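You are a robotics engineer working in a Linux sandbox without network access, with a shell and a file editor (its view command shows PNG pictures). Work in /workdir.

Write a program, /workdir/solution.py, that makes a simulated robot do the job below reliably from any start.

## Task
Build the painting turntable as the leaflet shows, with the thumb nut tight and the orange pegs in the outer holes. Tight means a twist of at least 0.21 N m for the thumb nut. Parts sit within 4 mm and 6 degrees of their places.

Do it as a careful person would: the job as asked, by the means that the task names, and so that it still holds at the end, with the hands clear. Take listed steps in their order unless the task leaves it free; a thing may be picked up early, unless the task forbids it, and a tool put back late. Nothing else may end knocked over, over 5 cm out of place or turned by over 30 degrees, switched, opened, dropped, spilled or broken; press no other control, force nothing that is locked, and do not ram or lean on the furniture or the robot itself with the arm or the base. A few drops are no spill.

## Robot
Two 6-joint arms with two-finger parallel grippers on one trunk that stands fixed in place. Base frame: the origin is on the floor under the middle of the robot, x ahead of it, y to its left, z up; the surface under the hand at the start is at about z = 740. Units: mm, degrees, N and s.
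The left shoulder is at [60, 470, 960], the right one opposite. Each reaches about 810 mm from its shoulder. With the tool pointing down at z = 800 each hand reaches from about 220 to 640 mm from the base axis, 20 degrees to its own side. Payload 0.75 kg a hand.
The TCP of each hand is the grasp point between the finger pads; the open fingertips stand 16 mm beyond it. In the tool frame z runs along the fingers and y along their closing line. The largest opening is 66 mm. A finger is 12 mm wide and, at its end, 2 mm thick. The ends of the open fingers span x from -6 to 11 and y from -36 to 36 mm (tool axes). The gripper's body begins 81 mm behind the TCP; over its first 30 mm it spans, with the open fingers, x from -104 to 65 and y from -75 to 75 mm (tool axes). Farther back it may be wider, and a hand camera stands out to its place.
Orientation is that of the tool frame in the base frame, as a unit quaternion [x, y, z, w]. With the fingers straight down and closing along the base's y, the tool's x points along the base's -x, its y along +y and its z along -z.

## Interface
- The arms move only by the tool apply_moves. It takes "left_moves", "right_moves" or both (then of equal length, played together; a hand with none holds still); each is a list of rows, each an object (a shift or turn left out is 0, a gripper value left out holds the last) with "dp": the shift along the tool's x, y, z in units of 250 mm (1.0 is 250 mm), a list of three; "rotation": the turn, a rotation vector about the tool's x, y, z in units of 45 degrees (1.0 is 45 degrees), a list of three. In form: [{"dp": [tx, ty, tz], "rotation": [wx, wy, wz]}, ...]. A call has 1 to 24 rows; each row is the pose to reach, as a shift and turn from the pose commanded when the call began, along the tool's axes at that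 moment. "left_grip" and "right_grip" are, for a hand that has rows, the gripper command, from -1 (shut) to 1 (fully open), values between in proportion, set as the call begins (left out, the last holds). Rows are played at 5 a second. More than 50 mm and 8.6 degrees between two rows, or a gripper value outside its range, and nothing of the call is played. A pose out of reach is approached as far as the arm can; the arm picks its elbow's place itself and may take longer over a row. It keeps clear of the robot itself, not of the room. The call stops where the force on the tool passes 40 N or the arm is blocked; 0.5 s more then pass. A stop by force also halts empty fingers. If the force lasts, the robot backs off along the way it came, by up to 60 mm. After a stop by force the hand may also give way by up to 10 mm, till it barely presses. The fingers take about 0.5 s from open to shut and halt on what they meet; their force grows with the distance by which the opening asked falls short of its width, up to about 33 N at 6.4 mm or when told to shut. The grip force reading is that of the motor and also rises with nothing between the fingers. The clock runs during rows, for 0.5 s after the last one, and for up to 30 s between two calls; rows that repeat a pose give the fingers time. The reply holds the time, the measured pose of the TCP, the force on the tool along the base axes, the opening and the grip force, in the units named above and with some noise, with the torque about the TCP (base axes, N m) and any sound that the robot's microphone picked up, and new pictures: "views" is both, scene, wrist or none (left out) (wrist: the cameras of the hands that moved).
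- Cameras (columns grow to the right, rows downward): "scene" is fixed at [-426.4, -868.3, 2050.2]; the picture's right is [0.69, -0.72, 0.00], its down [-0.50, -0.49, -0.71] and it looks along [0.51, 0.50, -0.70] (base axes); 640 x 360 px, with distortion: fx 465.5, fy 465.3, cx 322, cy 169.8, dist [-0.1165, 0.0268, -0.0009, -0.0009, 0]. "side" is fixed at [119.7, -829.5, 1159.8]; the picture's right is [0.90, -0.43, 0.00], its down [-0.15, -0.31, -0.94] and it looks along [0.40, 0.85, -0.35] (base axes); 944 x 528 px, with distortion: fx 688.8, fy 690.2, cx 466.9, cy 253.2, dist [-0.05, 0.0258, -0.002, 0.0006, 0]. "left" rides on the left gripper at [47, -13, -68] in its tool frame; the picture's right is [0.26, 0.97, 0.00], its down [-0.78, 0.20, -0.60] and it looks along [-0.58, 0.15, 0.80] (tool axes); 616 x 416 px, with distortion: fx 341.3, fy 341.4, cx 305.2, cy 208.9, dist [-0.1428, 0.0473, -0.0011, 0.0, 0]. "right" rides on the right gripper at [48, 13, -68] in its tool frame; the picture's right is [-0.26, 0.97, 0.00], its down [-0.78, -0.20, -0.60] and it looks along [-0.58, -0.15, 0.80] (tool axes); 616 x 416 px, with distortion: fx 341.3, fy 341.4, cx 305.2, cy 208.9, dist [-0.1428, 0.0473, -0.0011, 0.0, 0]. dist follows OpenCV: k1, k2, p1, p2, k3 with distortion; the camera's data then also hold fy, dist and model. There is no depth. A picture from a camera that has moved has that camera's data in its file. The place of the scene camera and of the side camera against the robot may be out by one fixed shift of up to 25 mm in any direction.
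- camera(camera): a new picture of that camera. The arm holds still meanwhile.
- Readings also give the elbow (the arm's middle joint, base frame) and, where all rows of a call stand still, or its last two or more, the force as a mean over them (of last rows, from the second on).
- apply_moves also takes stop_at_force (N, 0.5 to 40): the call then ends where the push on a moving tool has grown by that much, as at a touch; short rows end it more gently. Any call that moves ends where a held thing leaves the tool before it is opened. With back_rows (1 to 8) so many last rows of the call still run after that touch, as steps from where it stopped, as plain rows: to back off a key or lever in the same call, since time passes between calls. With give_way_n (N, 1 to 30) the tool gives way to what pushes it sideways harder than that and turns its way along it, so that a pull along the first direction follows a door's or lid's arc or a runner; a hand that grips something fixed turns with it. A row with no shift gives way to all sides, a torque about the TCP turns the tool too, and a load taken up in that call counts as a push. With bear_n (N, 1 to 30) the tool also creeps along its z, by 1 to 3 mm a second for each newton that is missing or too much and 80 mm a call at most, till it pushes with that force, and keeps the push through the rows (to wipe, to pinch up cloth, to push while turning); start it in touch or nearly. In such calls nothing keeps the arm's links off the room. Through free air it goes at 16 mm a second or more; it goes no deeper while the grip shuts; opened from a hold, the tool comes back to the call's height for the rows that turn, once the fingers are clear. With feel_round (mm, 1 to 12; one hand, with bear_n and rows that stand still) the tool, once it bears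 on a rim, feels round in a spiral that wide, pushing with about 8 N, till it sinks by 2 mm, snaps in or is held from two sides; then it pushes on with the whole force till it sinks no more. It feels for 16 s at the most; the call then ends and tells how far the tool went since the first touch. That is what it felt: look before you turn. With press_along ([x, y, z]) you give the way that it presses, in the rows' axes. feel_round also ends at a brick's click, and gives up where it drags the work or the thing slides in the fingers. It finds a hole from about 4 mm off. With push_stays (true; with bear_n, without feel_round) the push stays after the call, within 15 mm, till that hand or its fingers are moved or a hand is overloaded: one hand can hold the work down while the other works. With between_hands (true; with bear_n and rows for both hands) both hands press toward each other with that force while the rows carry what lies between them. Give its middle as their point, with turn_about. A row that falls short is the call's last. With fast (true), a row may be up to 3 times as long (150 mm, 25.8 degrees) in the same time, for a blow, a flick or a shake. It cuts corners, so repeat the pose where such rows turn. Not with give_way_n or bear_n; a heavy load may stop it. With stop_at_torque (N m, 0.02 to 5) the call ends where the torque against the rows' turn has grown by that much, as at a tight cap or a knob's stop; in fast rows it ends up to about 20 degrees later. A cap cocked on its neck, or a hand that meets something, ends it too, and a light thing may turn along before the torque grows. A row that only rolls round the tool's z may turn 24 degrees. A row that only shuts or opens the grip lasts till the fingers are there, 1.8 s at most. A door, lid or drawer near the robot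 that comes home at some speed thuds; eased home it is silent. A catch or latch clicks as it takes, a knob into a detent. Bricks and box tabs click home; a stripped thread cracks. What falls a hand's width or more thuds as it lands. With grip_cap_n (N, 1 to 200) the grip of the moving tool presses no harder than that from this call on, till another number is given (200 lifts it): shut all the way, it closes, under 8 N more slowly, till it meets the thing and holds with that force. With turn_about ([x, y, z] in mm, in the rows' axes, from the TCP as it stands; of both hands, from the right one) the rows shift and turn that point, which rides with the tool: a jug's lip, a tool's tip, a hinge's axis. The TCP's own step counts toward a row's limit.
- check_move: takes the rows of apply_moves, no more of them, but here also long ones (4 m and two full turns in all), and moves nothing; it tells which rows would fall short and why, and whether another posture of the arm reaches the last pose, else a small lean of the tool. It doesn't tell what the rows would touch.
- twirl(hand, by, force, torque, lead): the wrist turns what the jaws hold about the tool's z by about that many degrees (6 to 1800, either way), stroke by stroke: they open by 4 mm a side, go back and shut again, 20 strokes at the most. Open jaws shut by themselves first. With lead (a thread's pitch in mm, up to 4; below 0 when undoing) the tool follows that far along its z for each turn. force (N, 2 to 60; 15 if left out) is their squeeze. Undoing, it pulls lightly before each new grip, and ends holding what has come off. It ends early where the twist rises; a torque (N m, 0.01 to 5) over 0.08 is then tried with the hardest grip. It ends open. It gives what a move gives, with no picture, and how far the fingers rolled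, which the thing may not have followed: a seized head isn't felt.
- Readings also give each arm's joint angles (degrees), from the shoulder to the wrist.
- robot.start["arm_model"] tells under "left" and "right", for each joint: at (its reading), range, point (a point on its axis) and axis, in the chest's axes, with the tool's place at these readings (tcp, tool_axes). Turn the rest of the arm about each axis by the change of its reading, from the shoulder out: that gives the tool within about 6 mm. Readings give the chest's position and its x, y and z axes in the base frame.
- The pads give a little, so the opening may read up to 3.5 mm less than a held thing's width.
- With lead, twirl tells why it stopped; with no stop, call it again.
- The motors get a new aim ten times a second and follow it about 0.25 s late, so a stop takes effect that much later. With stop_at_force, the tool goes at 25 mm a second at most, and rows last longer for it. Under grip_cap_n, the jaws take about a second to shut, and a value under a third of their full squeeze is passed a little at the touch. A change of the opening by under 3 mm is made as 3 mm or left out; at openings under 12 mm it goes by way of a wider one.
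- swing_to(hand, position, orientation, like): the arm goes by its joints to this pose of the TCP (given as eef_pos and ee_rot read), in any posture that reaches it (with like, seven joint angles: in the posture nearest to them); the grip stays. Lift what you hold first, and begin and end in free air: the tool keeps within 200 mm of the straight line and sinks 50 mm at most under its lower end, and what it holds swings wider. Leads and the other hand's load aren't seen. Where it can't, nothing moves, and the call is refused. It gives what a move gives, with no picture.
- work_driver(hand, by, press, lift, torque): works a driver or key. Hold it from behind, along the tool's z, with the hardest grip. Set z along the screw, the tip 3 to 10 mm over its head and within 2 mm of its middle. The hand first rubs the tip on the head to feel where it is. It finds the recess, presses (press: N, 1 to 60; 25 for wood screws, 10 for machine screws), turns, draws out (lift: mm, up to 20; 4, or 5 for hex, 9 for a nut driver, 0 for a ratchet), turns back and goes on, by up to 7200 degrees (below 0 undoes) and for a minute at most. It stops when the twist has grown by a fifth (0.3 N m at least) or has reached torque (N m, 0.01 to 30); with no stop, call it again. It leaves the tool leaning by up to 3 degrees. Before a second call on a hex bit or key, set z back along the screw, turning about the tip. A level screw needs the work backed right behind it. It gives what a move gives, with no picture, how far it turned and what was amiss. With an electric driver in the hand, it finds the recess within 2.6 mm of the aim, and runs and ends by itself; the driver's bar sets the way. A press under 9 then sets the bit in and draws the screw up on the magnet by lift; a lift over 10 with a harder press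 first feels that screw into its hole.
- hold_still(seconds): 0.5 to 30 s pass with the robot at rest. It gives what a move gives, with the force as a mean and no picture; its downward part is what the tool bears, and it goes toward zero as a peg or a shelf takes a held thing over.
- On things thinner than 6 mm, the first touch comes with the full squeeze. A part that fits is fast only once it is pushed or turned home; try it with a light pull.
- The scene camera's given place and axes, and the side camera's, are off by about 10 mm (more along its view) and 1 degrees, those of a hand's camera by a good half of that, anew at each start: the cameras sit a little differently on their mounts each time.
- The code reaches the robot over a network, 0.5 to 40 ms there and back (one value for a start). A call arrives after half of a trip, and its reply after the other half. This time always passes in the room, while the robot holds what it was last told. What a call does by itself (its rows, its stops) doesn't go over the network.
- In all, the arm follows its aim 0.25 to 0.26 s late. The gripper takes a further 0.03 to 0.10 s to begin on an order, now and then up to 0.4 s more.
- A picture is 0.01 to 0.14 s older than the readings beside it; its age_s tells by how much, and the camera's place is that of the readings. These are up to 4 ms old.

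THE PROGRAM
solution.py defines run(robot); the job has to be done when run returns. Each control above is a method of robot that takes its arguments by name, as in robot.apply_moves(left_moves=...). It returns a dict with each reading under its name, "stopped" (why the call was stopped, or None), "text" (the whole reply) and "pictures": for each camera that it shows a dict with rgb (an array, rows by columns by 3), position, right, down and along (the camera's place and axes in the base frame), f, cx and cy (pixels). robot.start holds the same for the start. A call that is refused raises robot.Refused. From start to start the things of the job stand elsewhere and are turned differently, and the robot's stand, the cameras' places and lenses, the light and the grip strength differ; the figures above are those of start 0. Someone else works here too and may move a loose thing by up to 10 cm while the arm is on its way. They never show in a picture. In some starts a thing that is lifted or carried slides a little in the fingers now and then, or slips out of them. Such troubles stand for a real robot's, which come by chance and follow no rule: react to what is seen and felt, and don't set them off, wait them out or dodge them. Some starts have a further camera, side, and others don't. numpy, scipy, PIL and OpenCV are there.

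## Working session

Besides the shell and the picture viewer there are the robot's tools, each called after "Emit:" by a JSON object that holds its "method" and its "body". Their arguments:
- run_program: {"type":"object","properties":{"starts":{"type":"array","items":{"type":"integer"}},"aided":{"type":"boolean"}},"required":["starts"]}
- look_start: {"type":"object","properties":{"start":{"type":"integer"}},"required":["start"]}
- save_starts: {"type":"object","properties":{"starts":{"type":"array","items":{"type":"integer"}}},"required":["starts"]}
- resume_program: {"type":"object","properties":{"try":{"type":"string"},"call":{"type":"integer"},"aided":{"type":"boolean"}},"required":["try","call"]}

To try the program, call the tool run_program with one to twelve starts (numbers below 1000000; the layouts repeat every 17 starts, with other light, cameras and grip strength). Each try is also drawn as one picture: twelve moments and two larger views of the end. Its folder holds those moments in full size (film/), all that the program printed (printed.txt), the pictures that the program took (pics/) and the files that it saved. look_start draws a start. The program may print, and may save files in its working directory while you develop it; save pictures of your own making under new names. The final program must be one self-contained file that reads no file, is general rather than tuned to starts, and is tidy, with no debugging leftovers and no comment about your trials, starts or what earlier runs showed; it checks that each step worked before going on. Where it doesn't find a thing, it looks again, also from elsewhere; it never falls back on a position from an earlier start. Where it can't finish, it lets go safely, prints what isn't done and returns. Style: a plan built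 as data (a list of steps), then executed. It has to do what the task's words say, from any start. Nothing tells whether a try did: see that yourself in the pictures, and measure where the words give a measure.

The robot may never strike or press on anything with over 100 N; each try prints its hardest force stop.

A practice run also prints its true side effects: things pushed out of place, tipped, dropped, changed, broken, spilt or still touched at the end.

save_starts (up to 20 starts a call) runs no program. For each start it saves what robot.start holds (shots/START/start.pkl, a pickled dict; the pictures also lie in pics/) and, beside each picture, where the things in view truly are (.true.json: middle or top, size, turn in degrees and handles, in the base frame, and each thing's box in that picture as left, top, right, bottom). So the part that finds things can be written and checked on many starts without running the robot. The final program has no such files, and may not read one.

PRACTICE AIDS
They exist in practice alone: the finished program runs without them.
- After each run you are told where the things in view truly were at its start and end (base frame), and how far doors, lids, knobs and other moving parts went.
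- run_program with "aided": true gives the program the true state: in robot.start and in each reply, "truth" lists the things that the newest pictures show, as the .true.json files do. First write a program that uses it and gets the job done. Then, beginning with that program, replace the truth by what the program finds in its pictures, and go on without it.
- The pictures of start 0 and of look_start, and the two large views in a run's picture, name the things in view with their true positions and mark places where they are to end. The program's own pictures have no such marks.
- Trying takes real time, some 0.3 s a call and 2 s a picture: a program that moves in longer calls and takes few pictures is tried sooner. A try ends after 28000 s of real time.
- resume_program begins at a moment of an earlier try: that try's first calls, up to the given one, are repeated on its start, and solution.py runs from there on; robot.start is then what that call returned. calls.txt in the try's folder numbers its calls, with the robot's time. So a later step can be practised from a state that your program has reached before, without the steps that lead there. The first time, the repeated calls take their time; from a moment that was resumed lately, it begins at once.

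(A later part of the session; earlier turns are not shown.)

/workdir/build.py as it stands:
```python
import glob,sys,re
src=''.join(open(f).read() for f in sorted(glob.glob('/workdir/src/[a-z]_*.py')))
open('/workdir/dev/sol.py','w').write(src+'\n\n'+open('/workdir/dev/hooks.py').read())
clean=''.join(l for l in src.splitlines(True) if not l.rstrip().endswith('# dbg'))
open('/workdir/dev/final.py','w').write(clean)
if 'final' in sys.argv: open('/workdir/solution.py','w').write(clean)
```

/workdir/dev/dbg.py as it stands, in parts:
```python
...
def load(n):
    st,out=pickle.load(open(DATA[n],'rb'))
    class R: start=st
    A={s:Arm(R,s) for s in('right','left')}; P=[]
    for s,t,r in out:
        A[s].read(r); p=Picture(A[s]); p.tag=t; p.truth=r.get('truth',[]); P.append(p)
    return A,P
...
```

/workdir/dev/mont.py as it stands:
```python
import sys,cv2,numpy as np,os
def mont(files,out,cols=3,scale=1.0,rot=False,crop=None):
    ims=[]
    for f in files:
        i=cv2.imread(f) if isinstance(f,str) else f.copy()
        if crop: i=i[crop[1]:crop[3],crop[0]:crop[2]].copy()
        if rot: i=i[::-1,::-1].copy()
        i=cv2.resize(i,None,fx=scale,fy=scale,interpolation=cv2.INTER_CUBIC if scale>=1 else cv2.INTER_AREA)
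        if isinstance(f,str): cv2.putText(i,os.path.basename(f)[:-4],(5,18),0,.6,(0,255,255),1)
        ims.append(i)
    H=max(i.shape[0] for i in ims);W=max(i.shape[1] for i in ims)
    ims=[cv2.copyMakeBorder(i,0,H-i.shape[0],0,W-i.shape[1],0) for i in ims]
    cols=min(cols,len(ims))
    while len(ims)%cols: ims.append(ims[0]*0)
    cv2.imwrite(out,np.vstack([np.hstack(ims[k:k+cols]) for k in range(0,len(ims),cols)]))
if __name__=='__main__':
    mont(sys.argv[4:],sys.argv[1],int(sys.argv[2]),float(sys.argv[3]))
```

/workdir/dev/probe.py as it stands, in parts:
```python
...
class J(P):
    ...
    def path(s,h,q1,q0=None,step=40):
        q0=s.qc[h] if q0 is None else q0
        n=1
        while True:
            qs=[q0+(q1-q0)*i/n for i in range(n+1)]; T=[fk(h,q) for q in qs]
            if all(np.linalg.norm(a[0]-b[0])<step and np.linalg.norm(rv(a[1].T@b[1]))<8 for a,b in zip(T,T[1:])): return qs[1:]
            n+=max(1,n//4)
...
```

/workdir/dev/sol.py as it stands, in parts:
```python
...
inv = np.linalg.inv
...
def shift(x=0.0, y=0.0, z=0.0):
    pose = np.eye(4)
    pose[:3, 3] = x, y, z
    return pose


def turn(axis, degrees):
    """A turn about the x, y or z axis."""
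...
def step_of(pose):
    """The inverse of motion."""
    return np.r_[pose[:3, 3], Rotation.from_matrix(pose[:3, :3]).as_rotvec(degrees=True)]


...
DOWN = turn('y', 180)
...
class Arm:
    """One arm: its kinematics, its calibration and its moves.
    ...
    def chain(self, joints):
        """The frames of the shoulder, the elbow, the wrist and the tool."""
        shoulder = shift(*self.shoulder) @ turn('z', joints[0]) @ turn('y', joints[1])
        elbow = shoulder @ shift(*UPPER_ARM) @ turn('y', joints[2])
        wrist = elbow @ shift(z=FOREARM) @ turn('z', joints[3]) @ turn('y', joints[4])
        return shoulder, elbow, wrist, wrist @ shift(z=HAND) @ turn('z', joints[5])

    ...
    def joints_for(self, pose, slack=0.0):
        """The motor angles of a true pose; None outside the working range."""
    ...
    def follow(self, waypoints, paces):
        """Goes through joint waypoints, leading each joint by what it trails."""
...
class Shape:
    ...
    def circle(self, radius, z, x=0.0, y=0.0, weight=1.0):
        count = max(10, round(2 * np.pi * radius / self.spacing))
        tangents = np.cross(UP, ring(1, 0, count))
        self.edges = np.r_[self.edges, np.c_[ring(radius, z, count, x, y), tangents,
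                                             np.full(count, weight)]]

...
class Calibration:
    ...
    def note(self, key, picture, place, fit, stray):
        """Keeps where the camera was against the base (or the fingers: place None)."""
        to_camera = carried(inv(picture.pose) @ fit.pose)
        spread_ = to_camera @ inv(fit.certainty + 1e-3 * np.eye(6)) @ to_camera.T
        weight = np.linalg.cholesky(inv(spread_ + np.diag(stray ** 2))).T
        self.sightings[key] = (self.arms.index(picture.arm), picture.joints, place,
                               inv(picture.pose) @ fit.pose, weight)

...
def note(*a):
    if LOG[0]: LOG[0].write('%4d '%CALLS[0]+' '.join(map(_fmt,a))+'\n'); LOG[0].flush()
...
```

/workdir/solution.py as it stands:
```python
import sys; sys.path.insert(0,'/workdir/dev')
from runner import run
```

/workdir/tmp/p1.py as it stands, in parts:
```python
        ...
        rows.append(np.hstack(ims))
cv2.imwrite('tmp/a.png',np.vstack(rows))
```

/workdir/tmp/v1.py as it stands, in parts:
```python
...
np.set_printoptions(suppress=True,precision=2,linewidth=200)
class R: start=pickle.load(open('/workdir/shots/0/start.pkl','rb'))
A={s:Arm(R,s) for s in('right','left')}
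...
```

```bash
cd /workdir; cat src/g_*.py src/h_*.py
```

```text
# ---------------------------------------------------------------- handling things

PINCH = np.array([2.4, 0.0, 13.0])
TILTS = (0, 12, -12, 24, -24, 36, -36, 46, -46, 56, -56)
HOVER = 50.0
SURVEY = {'right': [(320, -40), (330, -260), (330, -470), (560, -480), (720, -440), (720, -240), (540, -260)],
          'left': [(680, 250), (700, 400), (560, 320), (430, 390), (430, 200)]}


def hold_at(spot, tilt):
    """The tool's pose in a part's axes, with its lowest corner at the spot's height."""
    rise = 2.8 * np.cos(np.radians(tilt)) + 5.0 * abs(np.sin(np.radians(tilt)))
    return spot @ shift(z=rise) @ turn('y', tilt) @ DOWN @ shift(*-PINCH)


def view_pose(arm, point, azimuth, slant, distance, roll):
    """The tool's pose from which the camera looks at a point."""
    camera = (shift(*point) @ turn('z', -arm.sign * azimuth) @ turn('y', -slant) @ DOWN
              @ turn('z', 90 - arm.sign * roll) @ shift(z=-distance))
    return camera @ inv(arm.mount)


@dataclass
class Load:
    thing: Thing
    pose: np.ndarray   # in the tool's axes
    width: float       # the opening that was read when it was taken


@dataclass
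class Grasp:
    cost: float
    tool: np.ndarray
    opening: float


class Hands:
    """Moves the arms clear of things, and takes and sets down parts."""

    def __init__(self, robot):
        self.robot = robot
        self.arms = {side: Arm(robot, side) for side in ('right', 'left')}
        self.bench = Bench()

    def other(self, arm):
        return self.arms['left' if arm.side == 'right' else 'right']

    # -- getting about

    def room(self, arm, pose):
        """How near the hand and its load come to anything at this pose."""
        bodies, without = [(hand_shape(round(arm.width)), pose)], ()
        if arm.load:
            bodies.append((arm.load.thing.shape, pose @ arm.load.pose))
            without = (arm.load.thing,)
        return min(min(self.bench.clearance(shape, place, without), put(place, shape.skin)[:, 2].min() - TABLE)
                   for shape, place in bodies)

    def raised(self, arm, pose, height):
        """Joint angles above a pose, drawn toward the shoulder as far as the reach needs."""
        lowest = at(pose)[2] - 16
        if arm.load:
            lowest = min(lowest, put(pose @ arm.load.pose, arm.load.thing.shape.skin)[:, 2].min())
        pose = lifted(pose, max(0.0, height - lowest))
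        inward = unit((arm.shoulder - at(pose)) * (1, 1, 0))
        for distance in range(0, 200, 8):
            joints = arm.joints_for(shift(*inward * distance) @ pose, slack=4.0)
            if joints is not None:
                return joints
        return arm.joints_for(self.rest_pose(arm))

    def travel(self, arm, pose):
        """Goes to a pose by the lowest way that keeps well clear of everything."""
        goal = arm.joints_for(pose, slack=1.5)
        if goal is None:
            raise Trouble('a place is out of reach')
        enough = min(25.0, 0.85 * self.room(arm, arm.pose), 0.85 * self.room(arm, pose))
        best = -np.inf, None
        for height in (0, 800, 870, 900, 950):
            ends = [self.raised(arm, end, height) for end in (arm.pose, pose)]
            legs = [(arm.joints, ends[0], 20.0), (*ends, 42.0), (ends[1], goal, 20.0)]
            legs = [leg for leg in legs if np.abs(leg[1] - leg[0]).max() > 0.05] or legs[-1:]
            spare = min(self.room(arm, arm.pose_at(joints))
                        - (25.0 if norm(at(arm.pose_at(joints)) - at(pose)) > 60
                           and norm(at(arm.pose_at(joints)) - at(arm.pose)) > 60 and pace > 20 else enough)
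                        for start, end, pace in legs for joints in arm.rows_to(start, end, 25.0))
            if spare > best[0]:
                best = spare, legs
            if spare >= 0:
                break
        note('  travel', arm.side, height, round(best[0], 1), round(enough, 1))  # dbg
        if best[0] < -20:
            raise Trouble('there is no free way for the %s hand' % arm.side)
        arm.follow([leg[1] for leg in best[1]], [leg[2] for leg in best[1]])

    def rest_pose(self, arm):
        point = np.array([250, arm.sign * 440, 1020])
        return shift(*point) @ turn('z', bearing_of(point - arm.shoulder)) @ DOWN

    def park(self, arm):
        if norm(at(arm.pose) - at(self.rest_pose(arm))) > 30:
            self.travel(arm, self.rest_pose(arm))

    def views_of(self, arm, point, distance):
        """Reachable poses from which to look at a point, each from another side."""
        radial = -arm.sign * bearing_of(point - arm.shoulder)
        for swing, least, roll in ((0, 0, 150), (50, 25, 60), (-50, 25, 150), (0, 35, 0), (110, 20, -90)):
            for slant in range(least, 61, 5):
                pose = view_pose(arm, point, radial + swing, slant, distance, roll)
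                if arm.joints_for(pose, slack=-2.0) is not None and self.room(arm, pose) > 20:
                    yield pose
                    break

    def look_from(self, arm, pose):
        self.travel(arm, pose)
        return arm.look()

    # -- choosing grasps

    def rate(self, arm, tool, width, without, rise=HOVER):
        """The cost of opening or shutting the fingers at this pose, and the best opening."""
        joints = [arm.joints_for(lifted(tool, height), slack=-2.0) for height in (0, rise)]
        if joints[0] is None or joints[1] is None or abs(tool[2, 1]) > 0.06:
            return None
        if np.abs(joints[1] - joints[0]).max() > 40:
            return None
        strain = (max(0, 45 - joints[1][2]) / 8 + max(0, 40 - min(joints[0][4], joints[1][4])) / 6
                  + abs(joints[0][5]) / 400)
        best = None
        for spare in (22, 12):
            opening = min(round(width + spare), round(WIDEST))
            hand = hand_shape(opening)
            gap = min(self.bench.clearance(hand, lifted(tool, height), without) for height in (4, 20, rise))
            gap = min(gap, put(tool, hand.skin[hand.skin[:, 2] < -10])[:, 2].min() - TABLE)
            cost = strain + 25 / max(gap, 0.1) + 10 / spare
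            if gap > 2.0 and (best is None or cost < best.cost):
                best = Grasp(cost, tool, opening)
            if gap > 8:
                break
        return best

    def cheapest(self, arm, tools, width, without, rise=HOVER):
        rated = [self.rate(arm, tool, width, without, rise) for tool in tools]
        return min(filter(None, rated), key=lambda grasp: grasp.cost, default=None)

    def choose_grasp(self, arm, thing, places, tilts=TILTS):
        """The best way to take a thing so that it can be let go at one of the places."""
        kind, best = thing.kind, None
        for tilt in tilts:
            if best and abs(tilt) / 8 + 3 > best.cost:
                break
            for spot in kind.spots:
                hold = hold_at(spot, tilt)
                if hold[2, 2] * places[0][2, 2] > 0:
                    continue
                take = self.cheapest(arm, [thing.pose @ same @ hold for same in kind.alike],
                                     kind.width, (thing,))
                leave = take and self.cheapest(arm, [place @ hold for place in places], kind.width, (thing,))
                if leave:
                    take.cost += leave.cost + abs(tilt) / 8
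                    if best is None or take.cost < best.cost:
                        best = take
        return best

    # -- finding things

    def missing(self, side):
        return [kind for kind in KINDS.values() if kind.side == side
                and sum(thing.shape is kind.shape for thing in self.bench.things) < kind.count]

    def survey(self, arm):
        """Looks the arm's side of the table over until all its parts are known."""
        pictures = []
        for sweep in range(3):
            for x, y in SURVEY[arm.side]:
                views = list(self.views_of(arm, np.array([x, y, TABLE + 10]), 340))
                if views:
                    pictures.append(self.look_from(arm, views[sweep % len(views)]))
            for _ in range(2):
                doubtful = [spot for kind in self.missing(arm.side) for spot in find(kind, pictures, self.bench)[:2]]
                if not self.missing(arm.side):
                    return
                for spot in doubtful:
                    for pose in list(self.views_of(arm, spot, 200))[sweep:sweep + 2]:
                        pictures.append(self.look_from(arm, pose))
            pictures = pictures[-10:]
        note('missing', [kind.shape.name for kind in self.missing(arm.side)])  # dbg

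    def see_again(self, thing, pictures, half):
        """Measures a resting thing anew; False if it is not there."""
        others = self.bench.solids(thing)
        fit = examine(thing.shape, [thing.pose], pictures, others, half)
        note('  see', thing.shape.name, fit, 'moved', (at(fit.pose) - at(thing.pose)).round(1))  # dbg
        snap('see ' + thing.shape.name, pictures[-1], [(thing.shape, fit.pose)], others)  # dbg
        if fit.good(0.45, 0.15, 0.3):
            thing.pose = fit.pose
        return fit.good(0.45, 0.15, 0.3)

    def lose(self, thing):
        """Forgets where a part was, looks for it, and gives up the present try."""
        self.bench.things.remove(thing)
        self.survey(self.arms[thing.kind.side])
        raise Trouble('the %s was not where it had been' % thing.shape.name)

    # -- taking and letting go

    def take(self, arm, thing, places, tilts=TILTS):
        arm.grip(WIDEST)
        for _ in range(3):
            grasp = self.choose_grasp(arm, thing, places, tilts)
            if grasp is None:
                raise Trouble('there is no way to take the %s' % thing.shape.name)
            hold, before = inv(thing.pose) @ grasp.tool, thing.pose
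            note('  grasp', thing.shape.name, thing.pose, 'tool', grasp.tool, 'cost', grasp.cost, 'opening', grasp.opening)  # dbg
            if grasp.opening < arm.width - 20:
                arm.grip(grasp.opening + 20)
            pictures = [self.look_from(arm, lifted(grasp.tool, HOVER))]
            if not self.see_again(thing, pictures, 10):
                self.lose(thing)
            if norm(at(thing.pose) - at(before)) < 8:
                break
        arm.grip(grasp.opening)
        for height in (36, 24):
            arm.steer(lifted(thing.pose @ hold, height))
        if not self.see_again(thing, pictures + [arm.look()], 4):
            arm.steer(lifted(arm.pose, 40))
            self.lose(thing)
        for height in (16, 9, 4):
            arm.steer(lifted(thing.pose @ hold, height))
        arm.settle(thing.pose @ hold, 0.8, tries=4)
        error = step_of(inv(arm.pose) @ thing.pose @ hold)
        arm.grip(0)
        note('  shut', arm.width, arm.reply[arm.side + '_gripper_force'], 'error', error)  # dbg
        if not -4.5 < arm.width - thing.kind.width < 2.5 or arm.width < 0.8:
            self.let_go(arm, grasp.opening)
            self.lose(thing)
        arm.load = Load(thing, motion(error * (1, 0, 1, 0, 1, 0)) @ inv(hold), arm.width)
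        start = arm.pose
        for height in (3, 7, 13, 24, 40):
            arm.steer(lifted(start, height))
        self.see_load(arm, arm.look())

    def see_load(self, arm, picture):
        """Measures how the part sits between the fingers."""
        load = arm.load
        pivot, pose = picture.tool @ shift(*PINCH), picture.tool @ load.pose
        fit = refine([(picture, load.thing.shape)], pose, [1.5, 0.3, 0.6, 0.5, 2, 0.5], pivot=pivot, reach=1.2)
        note('  load', load.thing.shape.name, fit, 'change', step_of(inv(pivot) @ fit.pose @ inv(pose) @ pivot), 'width', arm.width)  # dbg
        snap('load ' + load.thing.shape.name, picture, [(load.thing.shape, fit.pose)])  # dbg
        if fit.good(0.45, 0.05, 0.3):
            load.pose = inv(picture.tool) @ fit.pose

    def let_go(self, arm, opening):
        """Opens the fingers and draws them straight up."""
        if arm.load:
            arm.load.thing.pose = arm.pose @ arm.load.pose
        arm.load, start = None, arm.pose
        arm.grip(opening)
        for height in (5, 14, 28, HOVER):
            arm.steer(lifted(start, height))

    def best_place(self, arm, places, rise=HOVER):
        """Of these poses for the load, the one that the hand has most room for."""
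        thing = arm.load.thing
        grasp = self.cheapest(arm, [place @ inv(arm.load.pose) for place in places], thing.kind.width, (thing,), rise)
        if grasp is None:
            raise Trouble('the %s cannot be brought to its place' % thing.shape.name)
        return grasp.tool @ arm.load.pose, grasp.opening

    def lower(self, arm, place, mouth, force):
        """Lowers the load to a place that it enters mouth mm higher up; tells what is left."""
        tool = place @ inv(arm.load.pose)
        foot = put(inv(tool), put(place, arm.load.thing.shape.skin).mean(0) * (1, 1, 0)
                   + UP * put(place, arm.load.thing.shape.skin)[:, 2].min())

        def left():
            return (put(arm.pose, foot) - put(tool, foot))[2]

        for height in (7, 4.5):
            arm.steer(lifted(tool, mouth + height))
        arm.settle(lifted(tool, mouth + 2.5), 0.4, foot)
        height = mouth + 2.5
        while height > -2 and left() < height + 2.5:
            height = max(-2, height - (1.5 if height > mouth - 5 else 4))
            arm.steer(lifted(tool, height), learn=0)
        push = 0.0
        while push < (force if left() < mouth - 2 or mouth == 0 else 4):
            before = left()
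            arm.steer(lifted(tool, before - 2), learn=0, force=(0, 0, -min(push + 4, force)))
            if left() > before - 0.7:
                push += 4
        rest = left()
        note('  lowered', arm.load.thing.shape.name, 'left', rest, 'mouth', mouth)  # dbg
        arm.steer(lifted(tool, rest - 1), learn=0)
        return rest

    def set_down(self, arm, places):
        place, opening = self.best_place(arm, places)
        self.travel(arm, lifted(place @ inv(arm.load.pose), 20))
        self.lower(arm, place, 0, 0)
        thing = arm.load.thing
        self.let_go(arm, opening)
        thing.pose = place
        self.see_again(thing, [arm.look()], 6)


# ---------------------------------------------------------------- building

# Views of the base: azimuth, slant, distance and the camera's roll.
FAR_VIEWS = [(30, 40, 340, 0), (20, 58, 380, 30), (0, 45, 300, 0), (80, 30, 300, 150), (140, 15, 230, -90),
             (100, 45, 300, -90), (60, 45, 380, -90), (60, 15, 230, -90), (-20, 45, 380, 120)]
NEAR_VIEWS = [(60, 20, 260, 0), (60, 5, 230, 150), (120, 30, 230, -90), (0, 30, 230, 60), (60, 10, 230, -90)]
WORK_X = 335.0
DRAG = 13.0


class Builder(Hands):

    def __init__(self, robot):
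        super().__init__(robot)
        self.calibration = Calibration(list(self.arms.values()))
        self.calibration.new_place(self.bench.base.pose)
        self.home = None

    def use(self, side):
        arm = self.arms[side]
        self.park(self.other(arm))
        return arm

    # -- calibrating

    def look_at_base(self, arm, views, swings):
        pictures, swings = [], list(swings)
        for view in views:
            pose = view_pose(arm, at(self.bench.base.pose), *view)
            if arm.joints_for(pose) is not None and self.room(arm, pose) > 20:
                pictures.append(self.look_from(arm, pose))
                if arm.side not in self.calibration.sightings:
                    arm.grip(30)
                    self.calibration.see_fingers([pictures[-1], arm.look()])
                    arm.grip(WIDEST)
                fit = self.calibration.see_base(pictures[-1], swings[0])
                note('  base', arm.side, view, fit)  # dbg
                if fit.good(0.6, 0.25) and swings[1:]:
                    swings.pop(0)
                self.bench.move_base(self.calibration.base())
        for picture in pictures:
            if not self.calibration.agrees(picture):
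                self.calibration.see_base(picture, 1.0)
        self.bench.move_base(self.calibration.base())
        note('calibrated', arm.side, self.bench.base.pose, arm.offsets, np.sqrt((self.calibration.misses(self.calibration.values) ** 2).mean(1)))  # dbg
        if sum(map(self.calibration.agrees, pictures)) < 3:
            raise Trouble('the %s camera does not find the base' % arm.side)
        return pictures

    def calibrate(self):
        pictures = []
        for side in self.arms:
            own = self.look_at_base(self.use(side), FAR_VIEWS, (14, 8, 6, 6, 4, 3))
            self.calibration.see_fingers(own)
            self.calibration.see_white(own)
            pictures += own
        for picture in pictures:
            picture.place()
        self.bench.move_base(self.calibration.base())
        self.home = self.bench.base.pose
        self.bench.things.append(Thing(LEAFLET, find_leaflet(pictures, self.bench).pose))

    def find_parts(self):
        for side in ('left', 'right'):
            self.survey(self.use(side))
        panels = sorted(self.bench.loose(PANEL), key=lambda panel: at(panel.pose)[1])
        middle = np.mean([at(panel.pose) for panel in panels], 0)
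        self.bench.things.append(Thing(RACK, shift(*middle[:2], TABLE) @ turn('z', yaw_of(panels[0].pose))))
        for thing in self.bench.things: note('thing', thing.shape.name, thing.pose)  # dbg

    # -- moving the base

    def work_place(self):
        return shift(WORK_X, np.clip(at(self.home)[1], 0, 15), at(self.home)[2]) @ turn('z', yaw_of(self.home))

    def lane_gap(self, shape, pose):
        """How near a thing lies to the lane that the base is slid along."""
        points = shape.points_at(pose) * (1, 1, 0)
        return min(BASE.gap_to(put(inv(between(self.home, self.work_place(), share)), points) * (1, 1, 0) - UP)
                   for share in np.linspace(0, 1, 6))

    def free_places(self, arm, thing):
        """Poses on the table, near the arm and clear of the base's lane."""
        level = shift(0, 0, at(thing.pose)[2]) @ turn('z', -yaw_of(thing.pose)) @ shift(*-at(thing.pose)) @ thing.pose
        spots = [shift(x, arm.sign * y) for x in range(270, 500, 25) for y in range(200, 480, 25)]

        def worth(spot):
            around = block_shape('', (-45, 45), (-45, 45), (0, 30), 15.0)
            gap = self.bench.clearance(around, lifted(spot, TABLE), (thing,))
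            return gap - norm(at(spot)[:2] - (380, arm.sign * 280)) / 30
        spot = max(spots, key=worth)
        return [spot @ yaw @ level for yaw in ROUND]

    def move_aside(self, thing):
        arm = self.use(thing.kind.side)
        places = self.free_places(arm, thing)
        self.take(arm, thing, places)
        self.set_down(arm, places)

    def clear_lane(self):
        for thing in list(self.bench.things):
            if thing.shape in KINDS and thing.kind.side == 'right' and thing.kind.spots:
                note('lane', thing.shape.name, self.lane_gap(thing.shape, thing.pose))  # dbg
                if self.lane_gap(thing.shape, thing.pose) < 12:
                    self.move_aside(thing)

    def slide_base(self, spot, width, goal):
        """Takes the base by something that stands on its middle and slides it to the goal."""
        arm, base = self.use('right'), self.bench.base
        holds = [turn('z', yaw) @ hold_at(spot, tilt) for tilt in range(30, 60, 4) for yaw in range(0, 360, 15)]
        rated = [(self.rate(arm, base.pose @ hold, width, self.bench.fitted(BASE)),
                  self.rate(arm, goal @ hold, width, self.bench.things), hold) for hold in holds]
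        _, hold = min(((a.cost + b.cost + lean_of(hold @ DOWN) / 8, hold) for a, b, hold in rated if a and b),
                      key=lambda entry: entry[0])
        arm.grip(width + 24)
        self.travel(arm, lifted(base.pose @ hold, HOVER))
        for height in (30, 16, 6):
            arm.steer(lifted(base.pose @ hold, height))
        arm.settle(base.pose @ hold, 0.8, tries=4)
        arm.grip(0)
        note('  shut', arm.width)  # dbg
        start = arm.pose
        end = goal @ inv(base.pose) @ start
        way = at(end) - at(start)
        count = int(norm(way) / 8) + 1
        for index in range(count + 8):
            share = min(1.0, max(0, index - 2) / count)
            arm.steer(between(start, end, share), learn=0.4, force=unit(way) * DRAG * min(1, (index + 1) / 4))
        reached = arm.pose
        arm.trail = -SAG
        arm.heading = np.zeros(6)
        arm.goal = arm.joints.copy()
        arm.steer(reached, learn=0, pace=8.0)
        self.bench.move_base(shift(*(at(arm.pose) - at(start)) * (1, 1, 0)) @ base.pose)
        self.let_go(arm, width + 24)

    def draw_base(self):
        self.slide_base(shift(z=6), 10, self.work_place())
        self.calibration.new_place(self.bench.base.pose)
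        self.look_at_base(self.use('right'), NEAR_VIEWS, (6, 2))
        self.look_at_base(self.use('left'), NEAR_VIEWS, (3, 2))

    # -- fitting parts

    def fit_part(self, side, thing, seats, mouth, force, host):
        arm = self.use(side)
        places = [seat @ same for seat in seats for same in thing.kind.alike]
        self.take(arm, thing, places)
        place, opening = self.best_place(arm, places, mouth + 15)
        self.travel(arm, lifted(place @ inv(arm.load.pose), mouth + 12))
        picture = arm.look()
        self.see_load(arm, picture)
        snap('hover', picture, [(other.shape, other.pose) for other in self.bench.things if other.fitted])  # dbg
        self.lower(arm, place, mouth, force)
        snap('down', arm.look(), [(thing.shape, arm.pose @ arm.load.pose)])  # dbg
        self.let_go(arm, opening)
        thing.fitted = True
        self.see_again(thing, [arm.look()], 3)
        note('fitted', thing.shape.name, inv(self.bench.base.pose) @ thing.pose)  # dbg

    def fit_bearing(self):
        self.fit_part('right', self.bench.loose(BEARING)[0], [self.bench.base.pose], PIN_HEIGHT, 8, self.bench.base)

    def fit_hub(self):
        self.fit_part('right', self.bench.loose(HUB)[0], [self.bench.base.pose], PIN_HEIGHT, 8, self.bench.base)


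PLAN = [Builder.calibrate, Builder.find_parts, Builder.clear_lane, Builder.draw_base, Builder.fit_bearing, Builder.fit_hub]
```

```bash
cd /workdir; ls runs | tail -30; ls runs/013_start3; ls tmp | head -100; ls start0/pics; cat tmp/x1.py
```

```text
008_start4
009_start3
010_start17
010_start18
011_start19
011_start20
011_start21
011_start22
011_start23
011_start24
011_start25
011_start26
012_start27
012_start28
012_start29
012_start30
012_start31
012_start32
012_start33
012_start34
012_start35
012_start36
012_start40
012_start41
013_start3
013_start5
014_start0
014_start1
014_start2
014_start6
calls.txt
film
film.png
log.txt
pics
printed.txt
solution.py
state_1_41.pkl
state_2_68.pkl
state_3_68.pkl
a.png
b.png
b1.png
bench_17.pkl
bench_18.pkl
bench_19.pkl
bench_20.pkl
bench_21.pkl
bench_22.pkl
bench_23.pkl
bench_24.pkl
bench_25.pkl
bench_26.pkl
bench_27.pkl
bench_28.pkl
bench_29.pkl
bench_30.pkl
bench_31.pkl
bench_32.pkl
bench_33.pkl
bench_34.pkl
bench_35.pkl
bench_36.pkl
bench_40.pkl
bench_41.pkl
c.png
c1.py
c2.py
c3.py
cal3.pkl
cal_17.pkl
cal_18.pkl
cal_19.pkl
cal_20.pkl
cal_21.pkl
cal_22.pkl
cal_23.pkl
cal_24.pkl
cal_25.pkl
cal_26.pkl
cal_27.pkl
cal_28.pkl
cal_29.pkl
cal_30.pkl
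cal_31.pkl
cal_32.pkl
cal_33.pkl
cal_34.pkl
cal_35.pkl
cal_36.pkl
cal_40.pkl
cal_41.pkl
col.pkl
f1.py
f2.py
fit0.pkl
fit1.pkl
g1.py
o1.txt
o2.txt
p1.py
p2.py
t1.py
t10.py
t11.py
t2.py
t3.py
t4.py
t5.py
t6.py
t7.py
t8.py
t9.py
v1.py
x1.py
000_left.json
000_left.png
000_right.json
000_right.png
000_scene.json
000_scene.png
000_side.json
000_side.png
import pickle
rng=np.random.default_rng(1); out=[]
for side in ('right','left'):
    arm=b.arms[side]; b.park(b.other(arm))
    for tilt in (0,24):
        P=shift(335,arm.sign*30,900)@turn('z',-arm.sign*60+180)@turn('y',tilt)@DOWN@turn('z',180)
        q0=arm.joints_for(P); arm.follow([q0],[42]); c=arm.command.copy(); rec=[(c.copy(),arm.joints.copy(),np.array(arm.reply[side+'_joint angles']))]
        d=np.ones(6)
        for i in range(70):
            flip=np.abs(c-q0)>np.array([.6,1.8,1.6,2,1.6,1.5]); d=np.where(flip,-np.sign(c-q0),d)
            c=c+d*rng.uniform(0.3,1.7,6)*np.array([.08,.22,.2,.25,.2,.2])
            arm.play([c]); rec.append((c.copy(),arm.joints.copy(),np.array(arm.reply[side+'_joint angles'])))
        out.append(rec)
pickle.dump(out,open('id.pkl','wb'))
```

View /workdir/start0/pics/000_side.png

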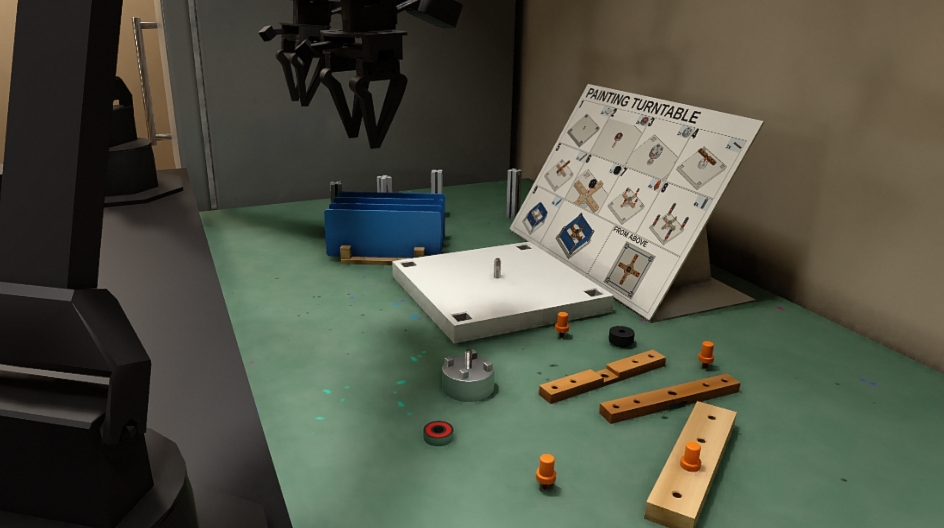

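```bash
cd /workdir; tail -32 runs/013_start3/log.txt | cut -c1-230; tail -5 runs/013_start3/calls.txt | cut -c1-600; grep -n "see hub\|grasp hub" runs/013_start5/log.txt | head
```

```text
  68 lane peg 27.61
  68 === step 3 draw_base wall 104 cpu 36
  69   travel right 0 3.70 21.10
  72       . r z819.5 e [-0.1  1.4 -0.1] r [0.1 0.2 0.2] dq [ 0.01  0.22 -0.51  0.44  0.16 -0.44] tr [-0.2  0.1  0.7 -0.5 -0.6  0.5] F [-2. -2.  2.]  
  73       . r z805.5 e [ 0.2  1.3 -0.4] r [0.1 0.3 0. ] dq [-0.02  0.37 -0.77  0.53  0.32 -0.45] tr [-0.1 -0.1  1.1 -0.8 -0.8  0.8] F [-1. -1.  1.]  
  74       . r z795.5 e [0.3 1.1 1.2] r [0.3 0.1 0.1] dq [-0.05 -0.04 -0.22  0.42 -0.05 -0.27] tr [-0.1 -0.1  1.2 -1.  -0.8  0.9] F [0. 0. 3.]  
  75       . r z789.5 e [-0.1 -0.7 -2.1] r [-0.2 -0.2 -0.1] dq [ 0.08  0.18  0.13 -0.53 -0.06  0.52] tr [ 0.1 -0.2  1.2 -0.7 -0.8  0.6] F [2. 2. 0.]  
  76       . r z789.5 e [-0.6 -1.  -3.9] r [-0.3 -0.1  0.1] dq [ 0.04  0.23  0.35 -0.42 -0.3   0.32] tr [-0.2 -0.3  1.  -0.1 -0.6 -0.1] F [ 0.  1. -0.]  
  77       . r z789.5 e [-2.8 -1.1 -4.8] r [-0.4  0.7  0.2] dq [ 0.05  0.2   0.27  0.41  0.14 -0.39] tr [-0.2 -0.4  0.8 -0.3 -0.7  0.2] F [-3. -4.  0.]  
  78       . r z789.5 e [-1.7 -1.2 -3.8] r [-0.3  0.4 -0.2] dq [0.04 0.28 0.04 0.16 0.28 0.01] tr [-0.2 -0.6  0.8 -0.8 -0.9  0.7] F [-4. -6.  1.]  
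  79   shut 9.60
  80       . r z785.8 e [-0.1  0.7 -0. ] r [ 0.1 -0.  -0.1] dq [ 0.04  0.08 -0.17  0.07  0.02  0.1 ] tr [-0.2 -0.6  0.8 -0.8 -0.9  0.6] F [5. 1. 4.]  [-3.  1.  0.]
  81       . r z785.8 e [-0.3  1.2 -0. ] r [ 0.6  0.4 -0.3] dq [-0.06  0.08 -0.32  0.72  0.04 -0.04] tr [-0.2 -0.7  1.  -1.1 -0.9  0.6] F [13.  0.  4.]  [-6.  1.  0.]
  82       . r z785.8 e [-1.9  2.3  0.1] r [ 1.   0.9 -0.3] dq [-0.09 -0.14 -0.09  1.51 -0.14 -0.31] tr [ 0.1 -0.6  1.  -1.7 -0.8  0.8] F [15. -0.  4.]  [-10.   2.   0.]
  83 !! stopped in row 3 (right hand): the arm was blocked; the commanded pose is now the measured one
  83 Traceback (most recent call last):
  File "/workdir/dev/runner.py", line 40, in run
    try: PLAN[i](b)
         ~~~~~~~^^^
  File "/workdir/dev/sol.py", line 1557, in draw_base
    self.slide_base(shift(z=6), 10, self.work_place())
    ~~~~~~~~~~~~~~~^^^^^^^^^^^^^^^^^^^^^^^^^^^^^^^^^^^
  File "/workdir/dev/sol.py", line 1547, in slide_base
    arm.steer(between(start, end, share), learn=0.4, force=unit(way) * DRAG * min(1, (index + 1) / 4))
    ~~~~~~~~~^^^^^^^^^^^^^^^^^^^^^^^^^^^^^^^^^^^^^^^^^^^^^^^^^^^^^^^^^^^^^^^^^^^^^^^^^^^^^^^^^^^^^^^^^
  File "/workdir/dev/sol.py", line 240, in steer
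    self.play(self.rows_to(self.command, command, pace))
    ~~~~~~~~~^^^^^^^^^^^^^^^^^^^^^^^^^^^^^^^^^^^^^^^^^^^
  File "/workdir/dev/sol.py", line 199, in play
    raise Trouble('the %s arm was stopped' % self.side)
sol.Trouble: the right arm was stopped

79 184.2 s apply_moves
80 185.2 s apply_moves
81 186.2 s apply_moves
82 187.3 s apply_moves
83 188.5 s apply_moves
94:  69   grasp hub (287.6 -102.1 740.3 y53.4 l0.0) tool (288.5 -99.9 766.1 y-111.6 l180.0) cost 4.08 opening 66
96:  72   see hub [(289.3 -97.8 739.9 y52.8 l0.0) m0.81 s1.00 t0.67] moved [ 1.7  4.4 -0.4]
99:  76   see hub [(289.3 -97.8 739.9 y52.7 l0.0) m0.77 s1.00 t0.65] moved [ 0.  -0.   0.1]
133: 110   see hub [(325.9 -296.6 738.3 y15.0 l0.0) m0.77 s1.00 t0.89] moved [ 5.9  3.4 -2. ]
```

```bash
cd /workdir; cat > tmp/c4.py <<'E'
import sys,pickle; sys.path.insert(0,'/workdir/dev')
from sol import *
import matplotlib
E
python3 tmp/c4.py; cat tmp/c3.py | head -40; cat dev/dbg.py | head -60
```

```text
import sys; sys.path.insert(0,'/workdir/tmp')
from c2 import *
st,log=pickle.load(open('runs/009_start3/log.pkl','rb')); h='right'
L=[l for l in log[32:] if not l[2]['stopped']]
D=np.array([(ik(h,*l[3][h])-est(l[2],h))[I] for l in L]); F=np.array([np.r_[l[2][h+'_mean force']@rz(56.5),l[2][h+'_ft_torque']@rz(56.5)] for l in L])
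print(np.c_[D,F][:28:2])
B=np.linalg.lstsq(np.c_[D,np.ones(len(D))],F,rcond=None)[0]; print(B.T,(F-np.c_[D,np.ones(len(D))]@B).std(0))
q=est(L[0][2],h); q[0]=0; J=jac(h,q); print(J); print(J.T@B[:6].T)
import os
os.environ.setdefault('OMP_NUM_THREADS','1'); os.environ.setdefault('OPENBLAS_NUM_THREADS','1')
import sys,pickle,glob,time
from sol import *
from mont import mont
cv2.setNumThreads(1)
np.set_printoptions(suppress=True,precision=2,linewidth=200)
def bgr(p,g=.6): return np.ascontiguousarray((255*(p.rgb[...,::-1]/255.)**g).astype('u1'))
def draw(im,p,shape,pose,col=(0,0,255),others=NO_SOLIDS,s=1,o=(0,0)):
    si=Sight(p,shape,pose,others)
    for u in p.project(put(pose,si.edges[:,:3])):
        u=(u-o+.5)*s-.5; cv2.circle(im,(int(u[0]*16),int(u[1]*16)),10 if s==1 else 18,col,-1,cv2.LINE_AA,4)
    return im
def maskline(im,p):
    cv2.drawContours(im,cv2.findContours(p.free,1,2)[0],-1,(255,255,0),1); return im
def crop(p,shape,pose,size=300,others=NO_SOLIDS,pad=1.25,text='',dots=True,centre=None,half=None):
    u=p.project(shape.points_at(pose)); u=np.clip(u,0,[616,416]); c=(u.min(0)+u.max(0))/2; h=max(np.ptp(u,axis=0).max()/2*pad,15)
    if centre is not None: c=p.project(np.array(centre,float)); h=half*p.scale(np.array(centre,float))
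    s=size/2/h; o=c-h; M=np.array([[s,0,(-o[0]+.5)*s-.5],[0,s,(-o[1]+.5)*s-.5]]); im=cv2.warpAffine(bgr(p),M,(size,size),flags=cv2.INTER_CUBIC)
    if dots: draw(im,p,shape,pose,others=others,s=s+1e-6,o=o)
    cv2.putText(im,text,(2,12),0,.42,(0,255,255),1); return im
DATA={int(f.split('start')[1].split('/')[0]):f for f in sorted(glob.glob('/workdir/runs/01[012]_*/data.pkl'))}
def load(n):
    st,out=pickle.load(open(DATA[n],'rb'))
    class R: start=st
    A={s:Arm(R,s) for s in('right','left')}; P=[]
    for s,t,r in out:
        A[s].read(r); p=Picture(A[s]); p.tag=t; p.truth=r.get('truth',[]); P.append(p)
    return A,P
def loadc(n):
    A,P=load(n); c=pickle.load(open(f'/workdir/tmp/cal_{n}.pkl','rb'))
    for s,a in A.items(): a.offsets,a.mount=c[s]
    for p in P: p.place()
    C=Calibration(list(A.values())); C.base=lambda: c['base']
    for a in A.values(): C.see_white([p for p in P if p.arm is a and p.tag=='cal'])
    return A,P,c['base']
def truth(n):
    import json
    try: return json.load(open(f'/workdir/shots/{n%17}/pics/000_scene.true.json'))['things']
    except Exception: return []
SH={'ball bearing':BEARING,'turntable hub':HUB,'cross arm':CROSS_ARM,'canvas peg':PEG,'grooved post':POST,'splash panel':PANEL}
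def tpose(t):
    h=t['size'][2]
    return shift(*t['centre'])@turn('z',t['yaw'])@turn('x',t['tilt'])@shift(z=-h/2)
def ortho(P,z,xr=(150,900),yr=(-560,540),c=1.5):
    xs,ys=np.arange(xr[1],xr[0],-c),np.arange(yr[1],yr[0],-c)
    pts=np.dstack(np.meshgrid(xs,ys,[z],indexing='ij')).astype('f4'); tot=0; W=1e-9
    for p in P:
        u=p.project(pts); d=pts-at(p.pose); w=(-unit(d)[...,2])**24*sample(p.free,u)
        tot=tot+w[...,None]*sample(bgr(p),u); W=W+w
    im=np.ascontiguousarray((tot/W[...,None]).astype('u1'))
    for x in range(0,1000,100):
        for y in range(-600,600,100): cv2.drawMarker(im,(int((yr[1]-y)/c),int((xr[1]-x)/c)),(0,255,255),0,7 if y else 13)
    return imTraceback (most recent call last):
  File "/workdir/tmp/c4.py", line 3, in <module>
    import matplotlib
ModuleNotFoundError: No module named 'matplotlib'
```

```bash
cd /workdir; cat > tmp/c4.py <<'E'
import sys,pickle; sys.path.insert(0,'/workdir/dev')
from dbg import *
st=pickle.load(open('shots/0/start.pkl','rb'))
class R: start=st
A=[Arm(R,'right')]*2+[Arm(R,'left')]*2
def plot(series,h=130,w=700,sc=None):
    im=np.full((h,w,3),255,'u1'); lo=min(s.min() for s in series); hi=max(s.max() for s in series)
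    for s,col in zip(series,[(0,0,255),(255,0,0),(0,150,0)]):
        pts=np.c_[np.linspace(5,w-5,len(s)),h-5-(s-lo)/(hi-lo)*(h-10)]
        cv2.polylines(im,[(pts*16).astype('i4')],False,col,1,cv2.LINE_AA,4)
        for p in pts: cv2.circle(im,(int(p[0]),int(p[1])),2,col,-1)
    cv2.putText(im,'%.2f..%.2f'%(lo,hi),(3,12),0,.4,(0,0,0)); im[-1]=0; return im
out=pickle.load(open('runs/014_start0/id.pkl','rb'))
rec=out[0]; a=A[0]
C=np.array([r[0] for r in rec]); Q=np.array([r[1] for r in rec]); J=np.array([r[2] for r in rec])
left=np.vstack([plot([C[:,i],Q[:,i]]) for i in range(6)])
E=np.array([step_of(inv(a.chain(c)[-1])@a.chain(q)[-1]) for c,q in zip(C,Q)])
right=np.vstack([plot([E[:,i]]) for i in range(6)])
cv2.imwrite('tmp/a.png',np.hstack([left,right])); print(J[:8]); print(Q[:8])
E
python3 tmp/c4.py
```

```text
[[58.1 36.5  0.  66.1 -0.1 77.2 -2.1]
 [58.2 36.6  0.  66.1  0.1 77.1 -2.1]
 [58.2 37.   0.  66.1  0.3 77.2 -2. ]
 [58.3 37.5  0.  66.1  0.6 77.4 -1.9]
 [58.4 37.6  0.  66.1  0.6 77.6 -1.3]
 [58.4 38.   0.  66.1  0.8 78.  -1.2]
 [58.5 38.   0.  66.1  1.2 78.  -0.9]
 [58.5 38.2  0.  66.7  1.2 78.2 -0.4]]
[[58.07 36.46 66.27 -0.11 77.06 -2.01]
 [58.12 36.68 66.04  0.15 77.07 -2.02]
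 [58.22 37.   66.11  0.27 77.14 -1.95]
 [58.3  37.51 66.05  0.6  77.3  -1.83]
 [58.39 37.66 65.98  0.57 77.62 -1.23]
 [58.42 38.09 65.95  0.76 78.04 -1.24]
 [58.44 38.06 66.14  1.19 77.9  -0.91]
 [58.5  38.26 66.63  1.19 78.14 -0.34]]
```

View /workdir/tmp/a.png

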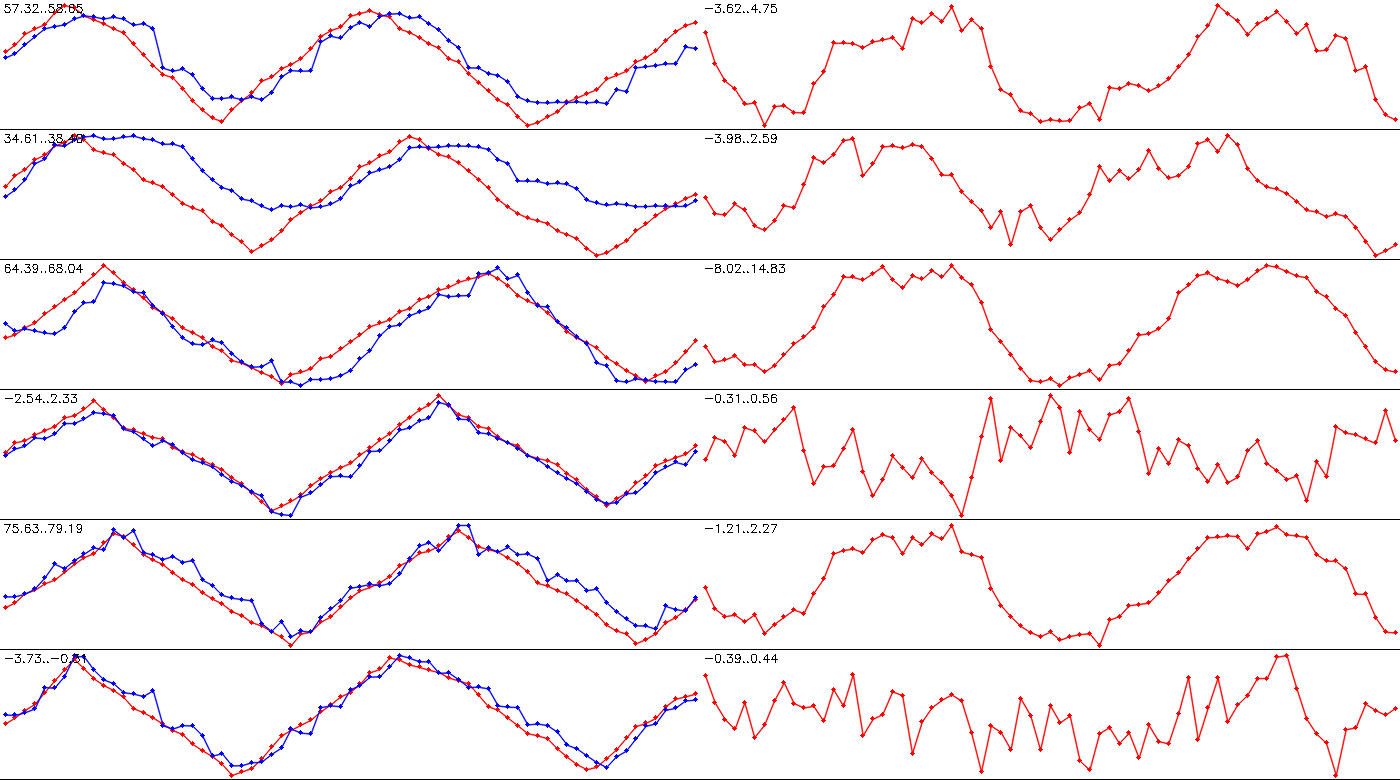

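```bash
cd /workdir; cat > tmp/x2.py <<'E'
import pickle
arm=b.arms['right']
P=shift(335,-30,900)@turn('z',60+180)@turn('y',0)@DOWN@turn('z',180)
q0=arm.joints_for(P); arm.follow([q0],[42])
def go(tag,n,rows,**o):
    out=[]
    for i in range(n):
        r=robot.apply_moves(right_moves=rows,**o); out.append(np.r_[r['right_eef_pos'],r['right_joint angles'],r['time_s']])
    out=np.array(out); d=np.diff(out,axis=0)
    note(tag,'mean',d.mean(0).round(2),'sd',d.std(0).round(2)); note('   z',(out[:,2]-out[0,2]).round(1)); note('   x',(out[:,0]-out[0,0]).round(1))
def R(z,n=1): return [{'dp':[0,0,z/250]}]*n
go('zero',12,R(0))
go('tiny',12,R(.01))
go('0.3',16,R(.3))
go('0.3 x4',16,R(.3,4))
go('1.0',16,R(1))
go('1.0 x4',16,R(1,4))
go('1.0 stop',16,R(1),stop_at_force=30)
go('up',1,R(-45))
go('down',1,R(15))
go('1.0 ramp',12,[{'dp':[0,0,z/250]} for z in (.2,.4,.6,.8,1,1)])
go('1.0 giveway',12,R(1),give_way_n=30)
go('3.0',12,R(3))
go('zero',12,R(0))
E
echo '{"script":"/workdir/tmp/x2.py"}' > dev/cfg.json; python3 build.py
```

```text
(no output)
```

Emit:
{"method": "run_program", "body": {"starts": [0,1]}}

```text
start 0: the program ran to its end; ended at 145 s after 155 calls; force stops 0; side effects: none; picture: runs/015_start0/film.png
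truly, at the start (base frame, mm): 
truly, at the end (base frame, mm): 
<string>:10: RuntimeWarning: Mean of empty slice.
  ret = um.true_divide(
  ret = _var(a, axis=axis, dtype=dtype, out=out, ddof=ddof,
  arrmean = um.true_divide(arrmean, div, out=arrmean,
  ret = um.true_divide(

start 1: the program ran to its end; ended at 145 s after 155 calls; force stops 0; side effects: none; picture: runs/015_start1/film.png
truly, at the start (base frame, mm): 
truly, at the end (base frame, mm): 
<string>:10: RuntimeWarning: Mean of empty slice.
  ret = um.true_divide(
  ret = _var(a, axis=axis, dtype=dtype, out=out, ddof=ddof,
  arrmean = um.true_divide(arrmean, div, out=arrmean,
  ret = um.true_divide(
```

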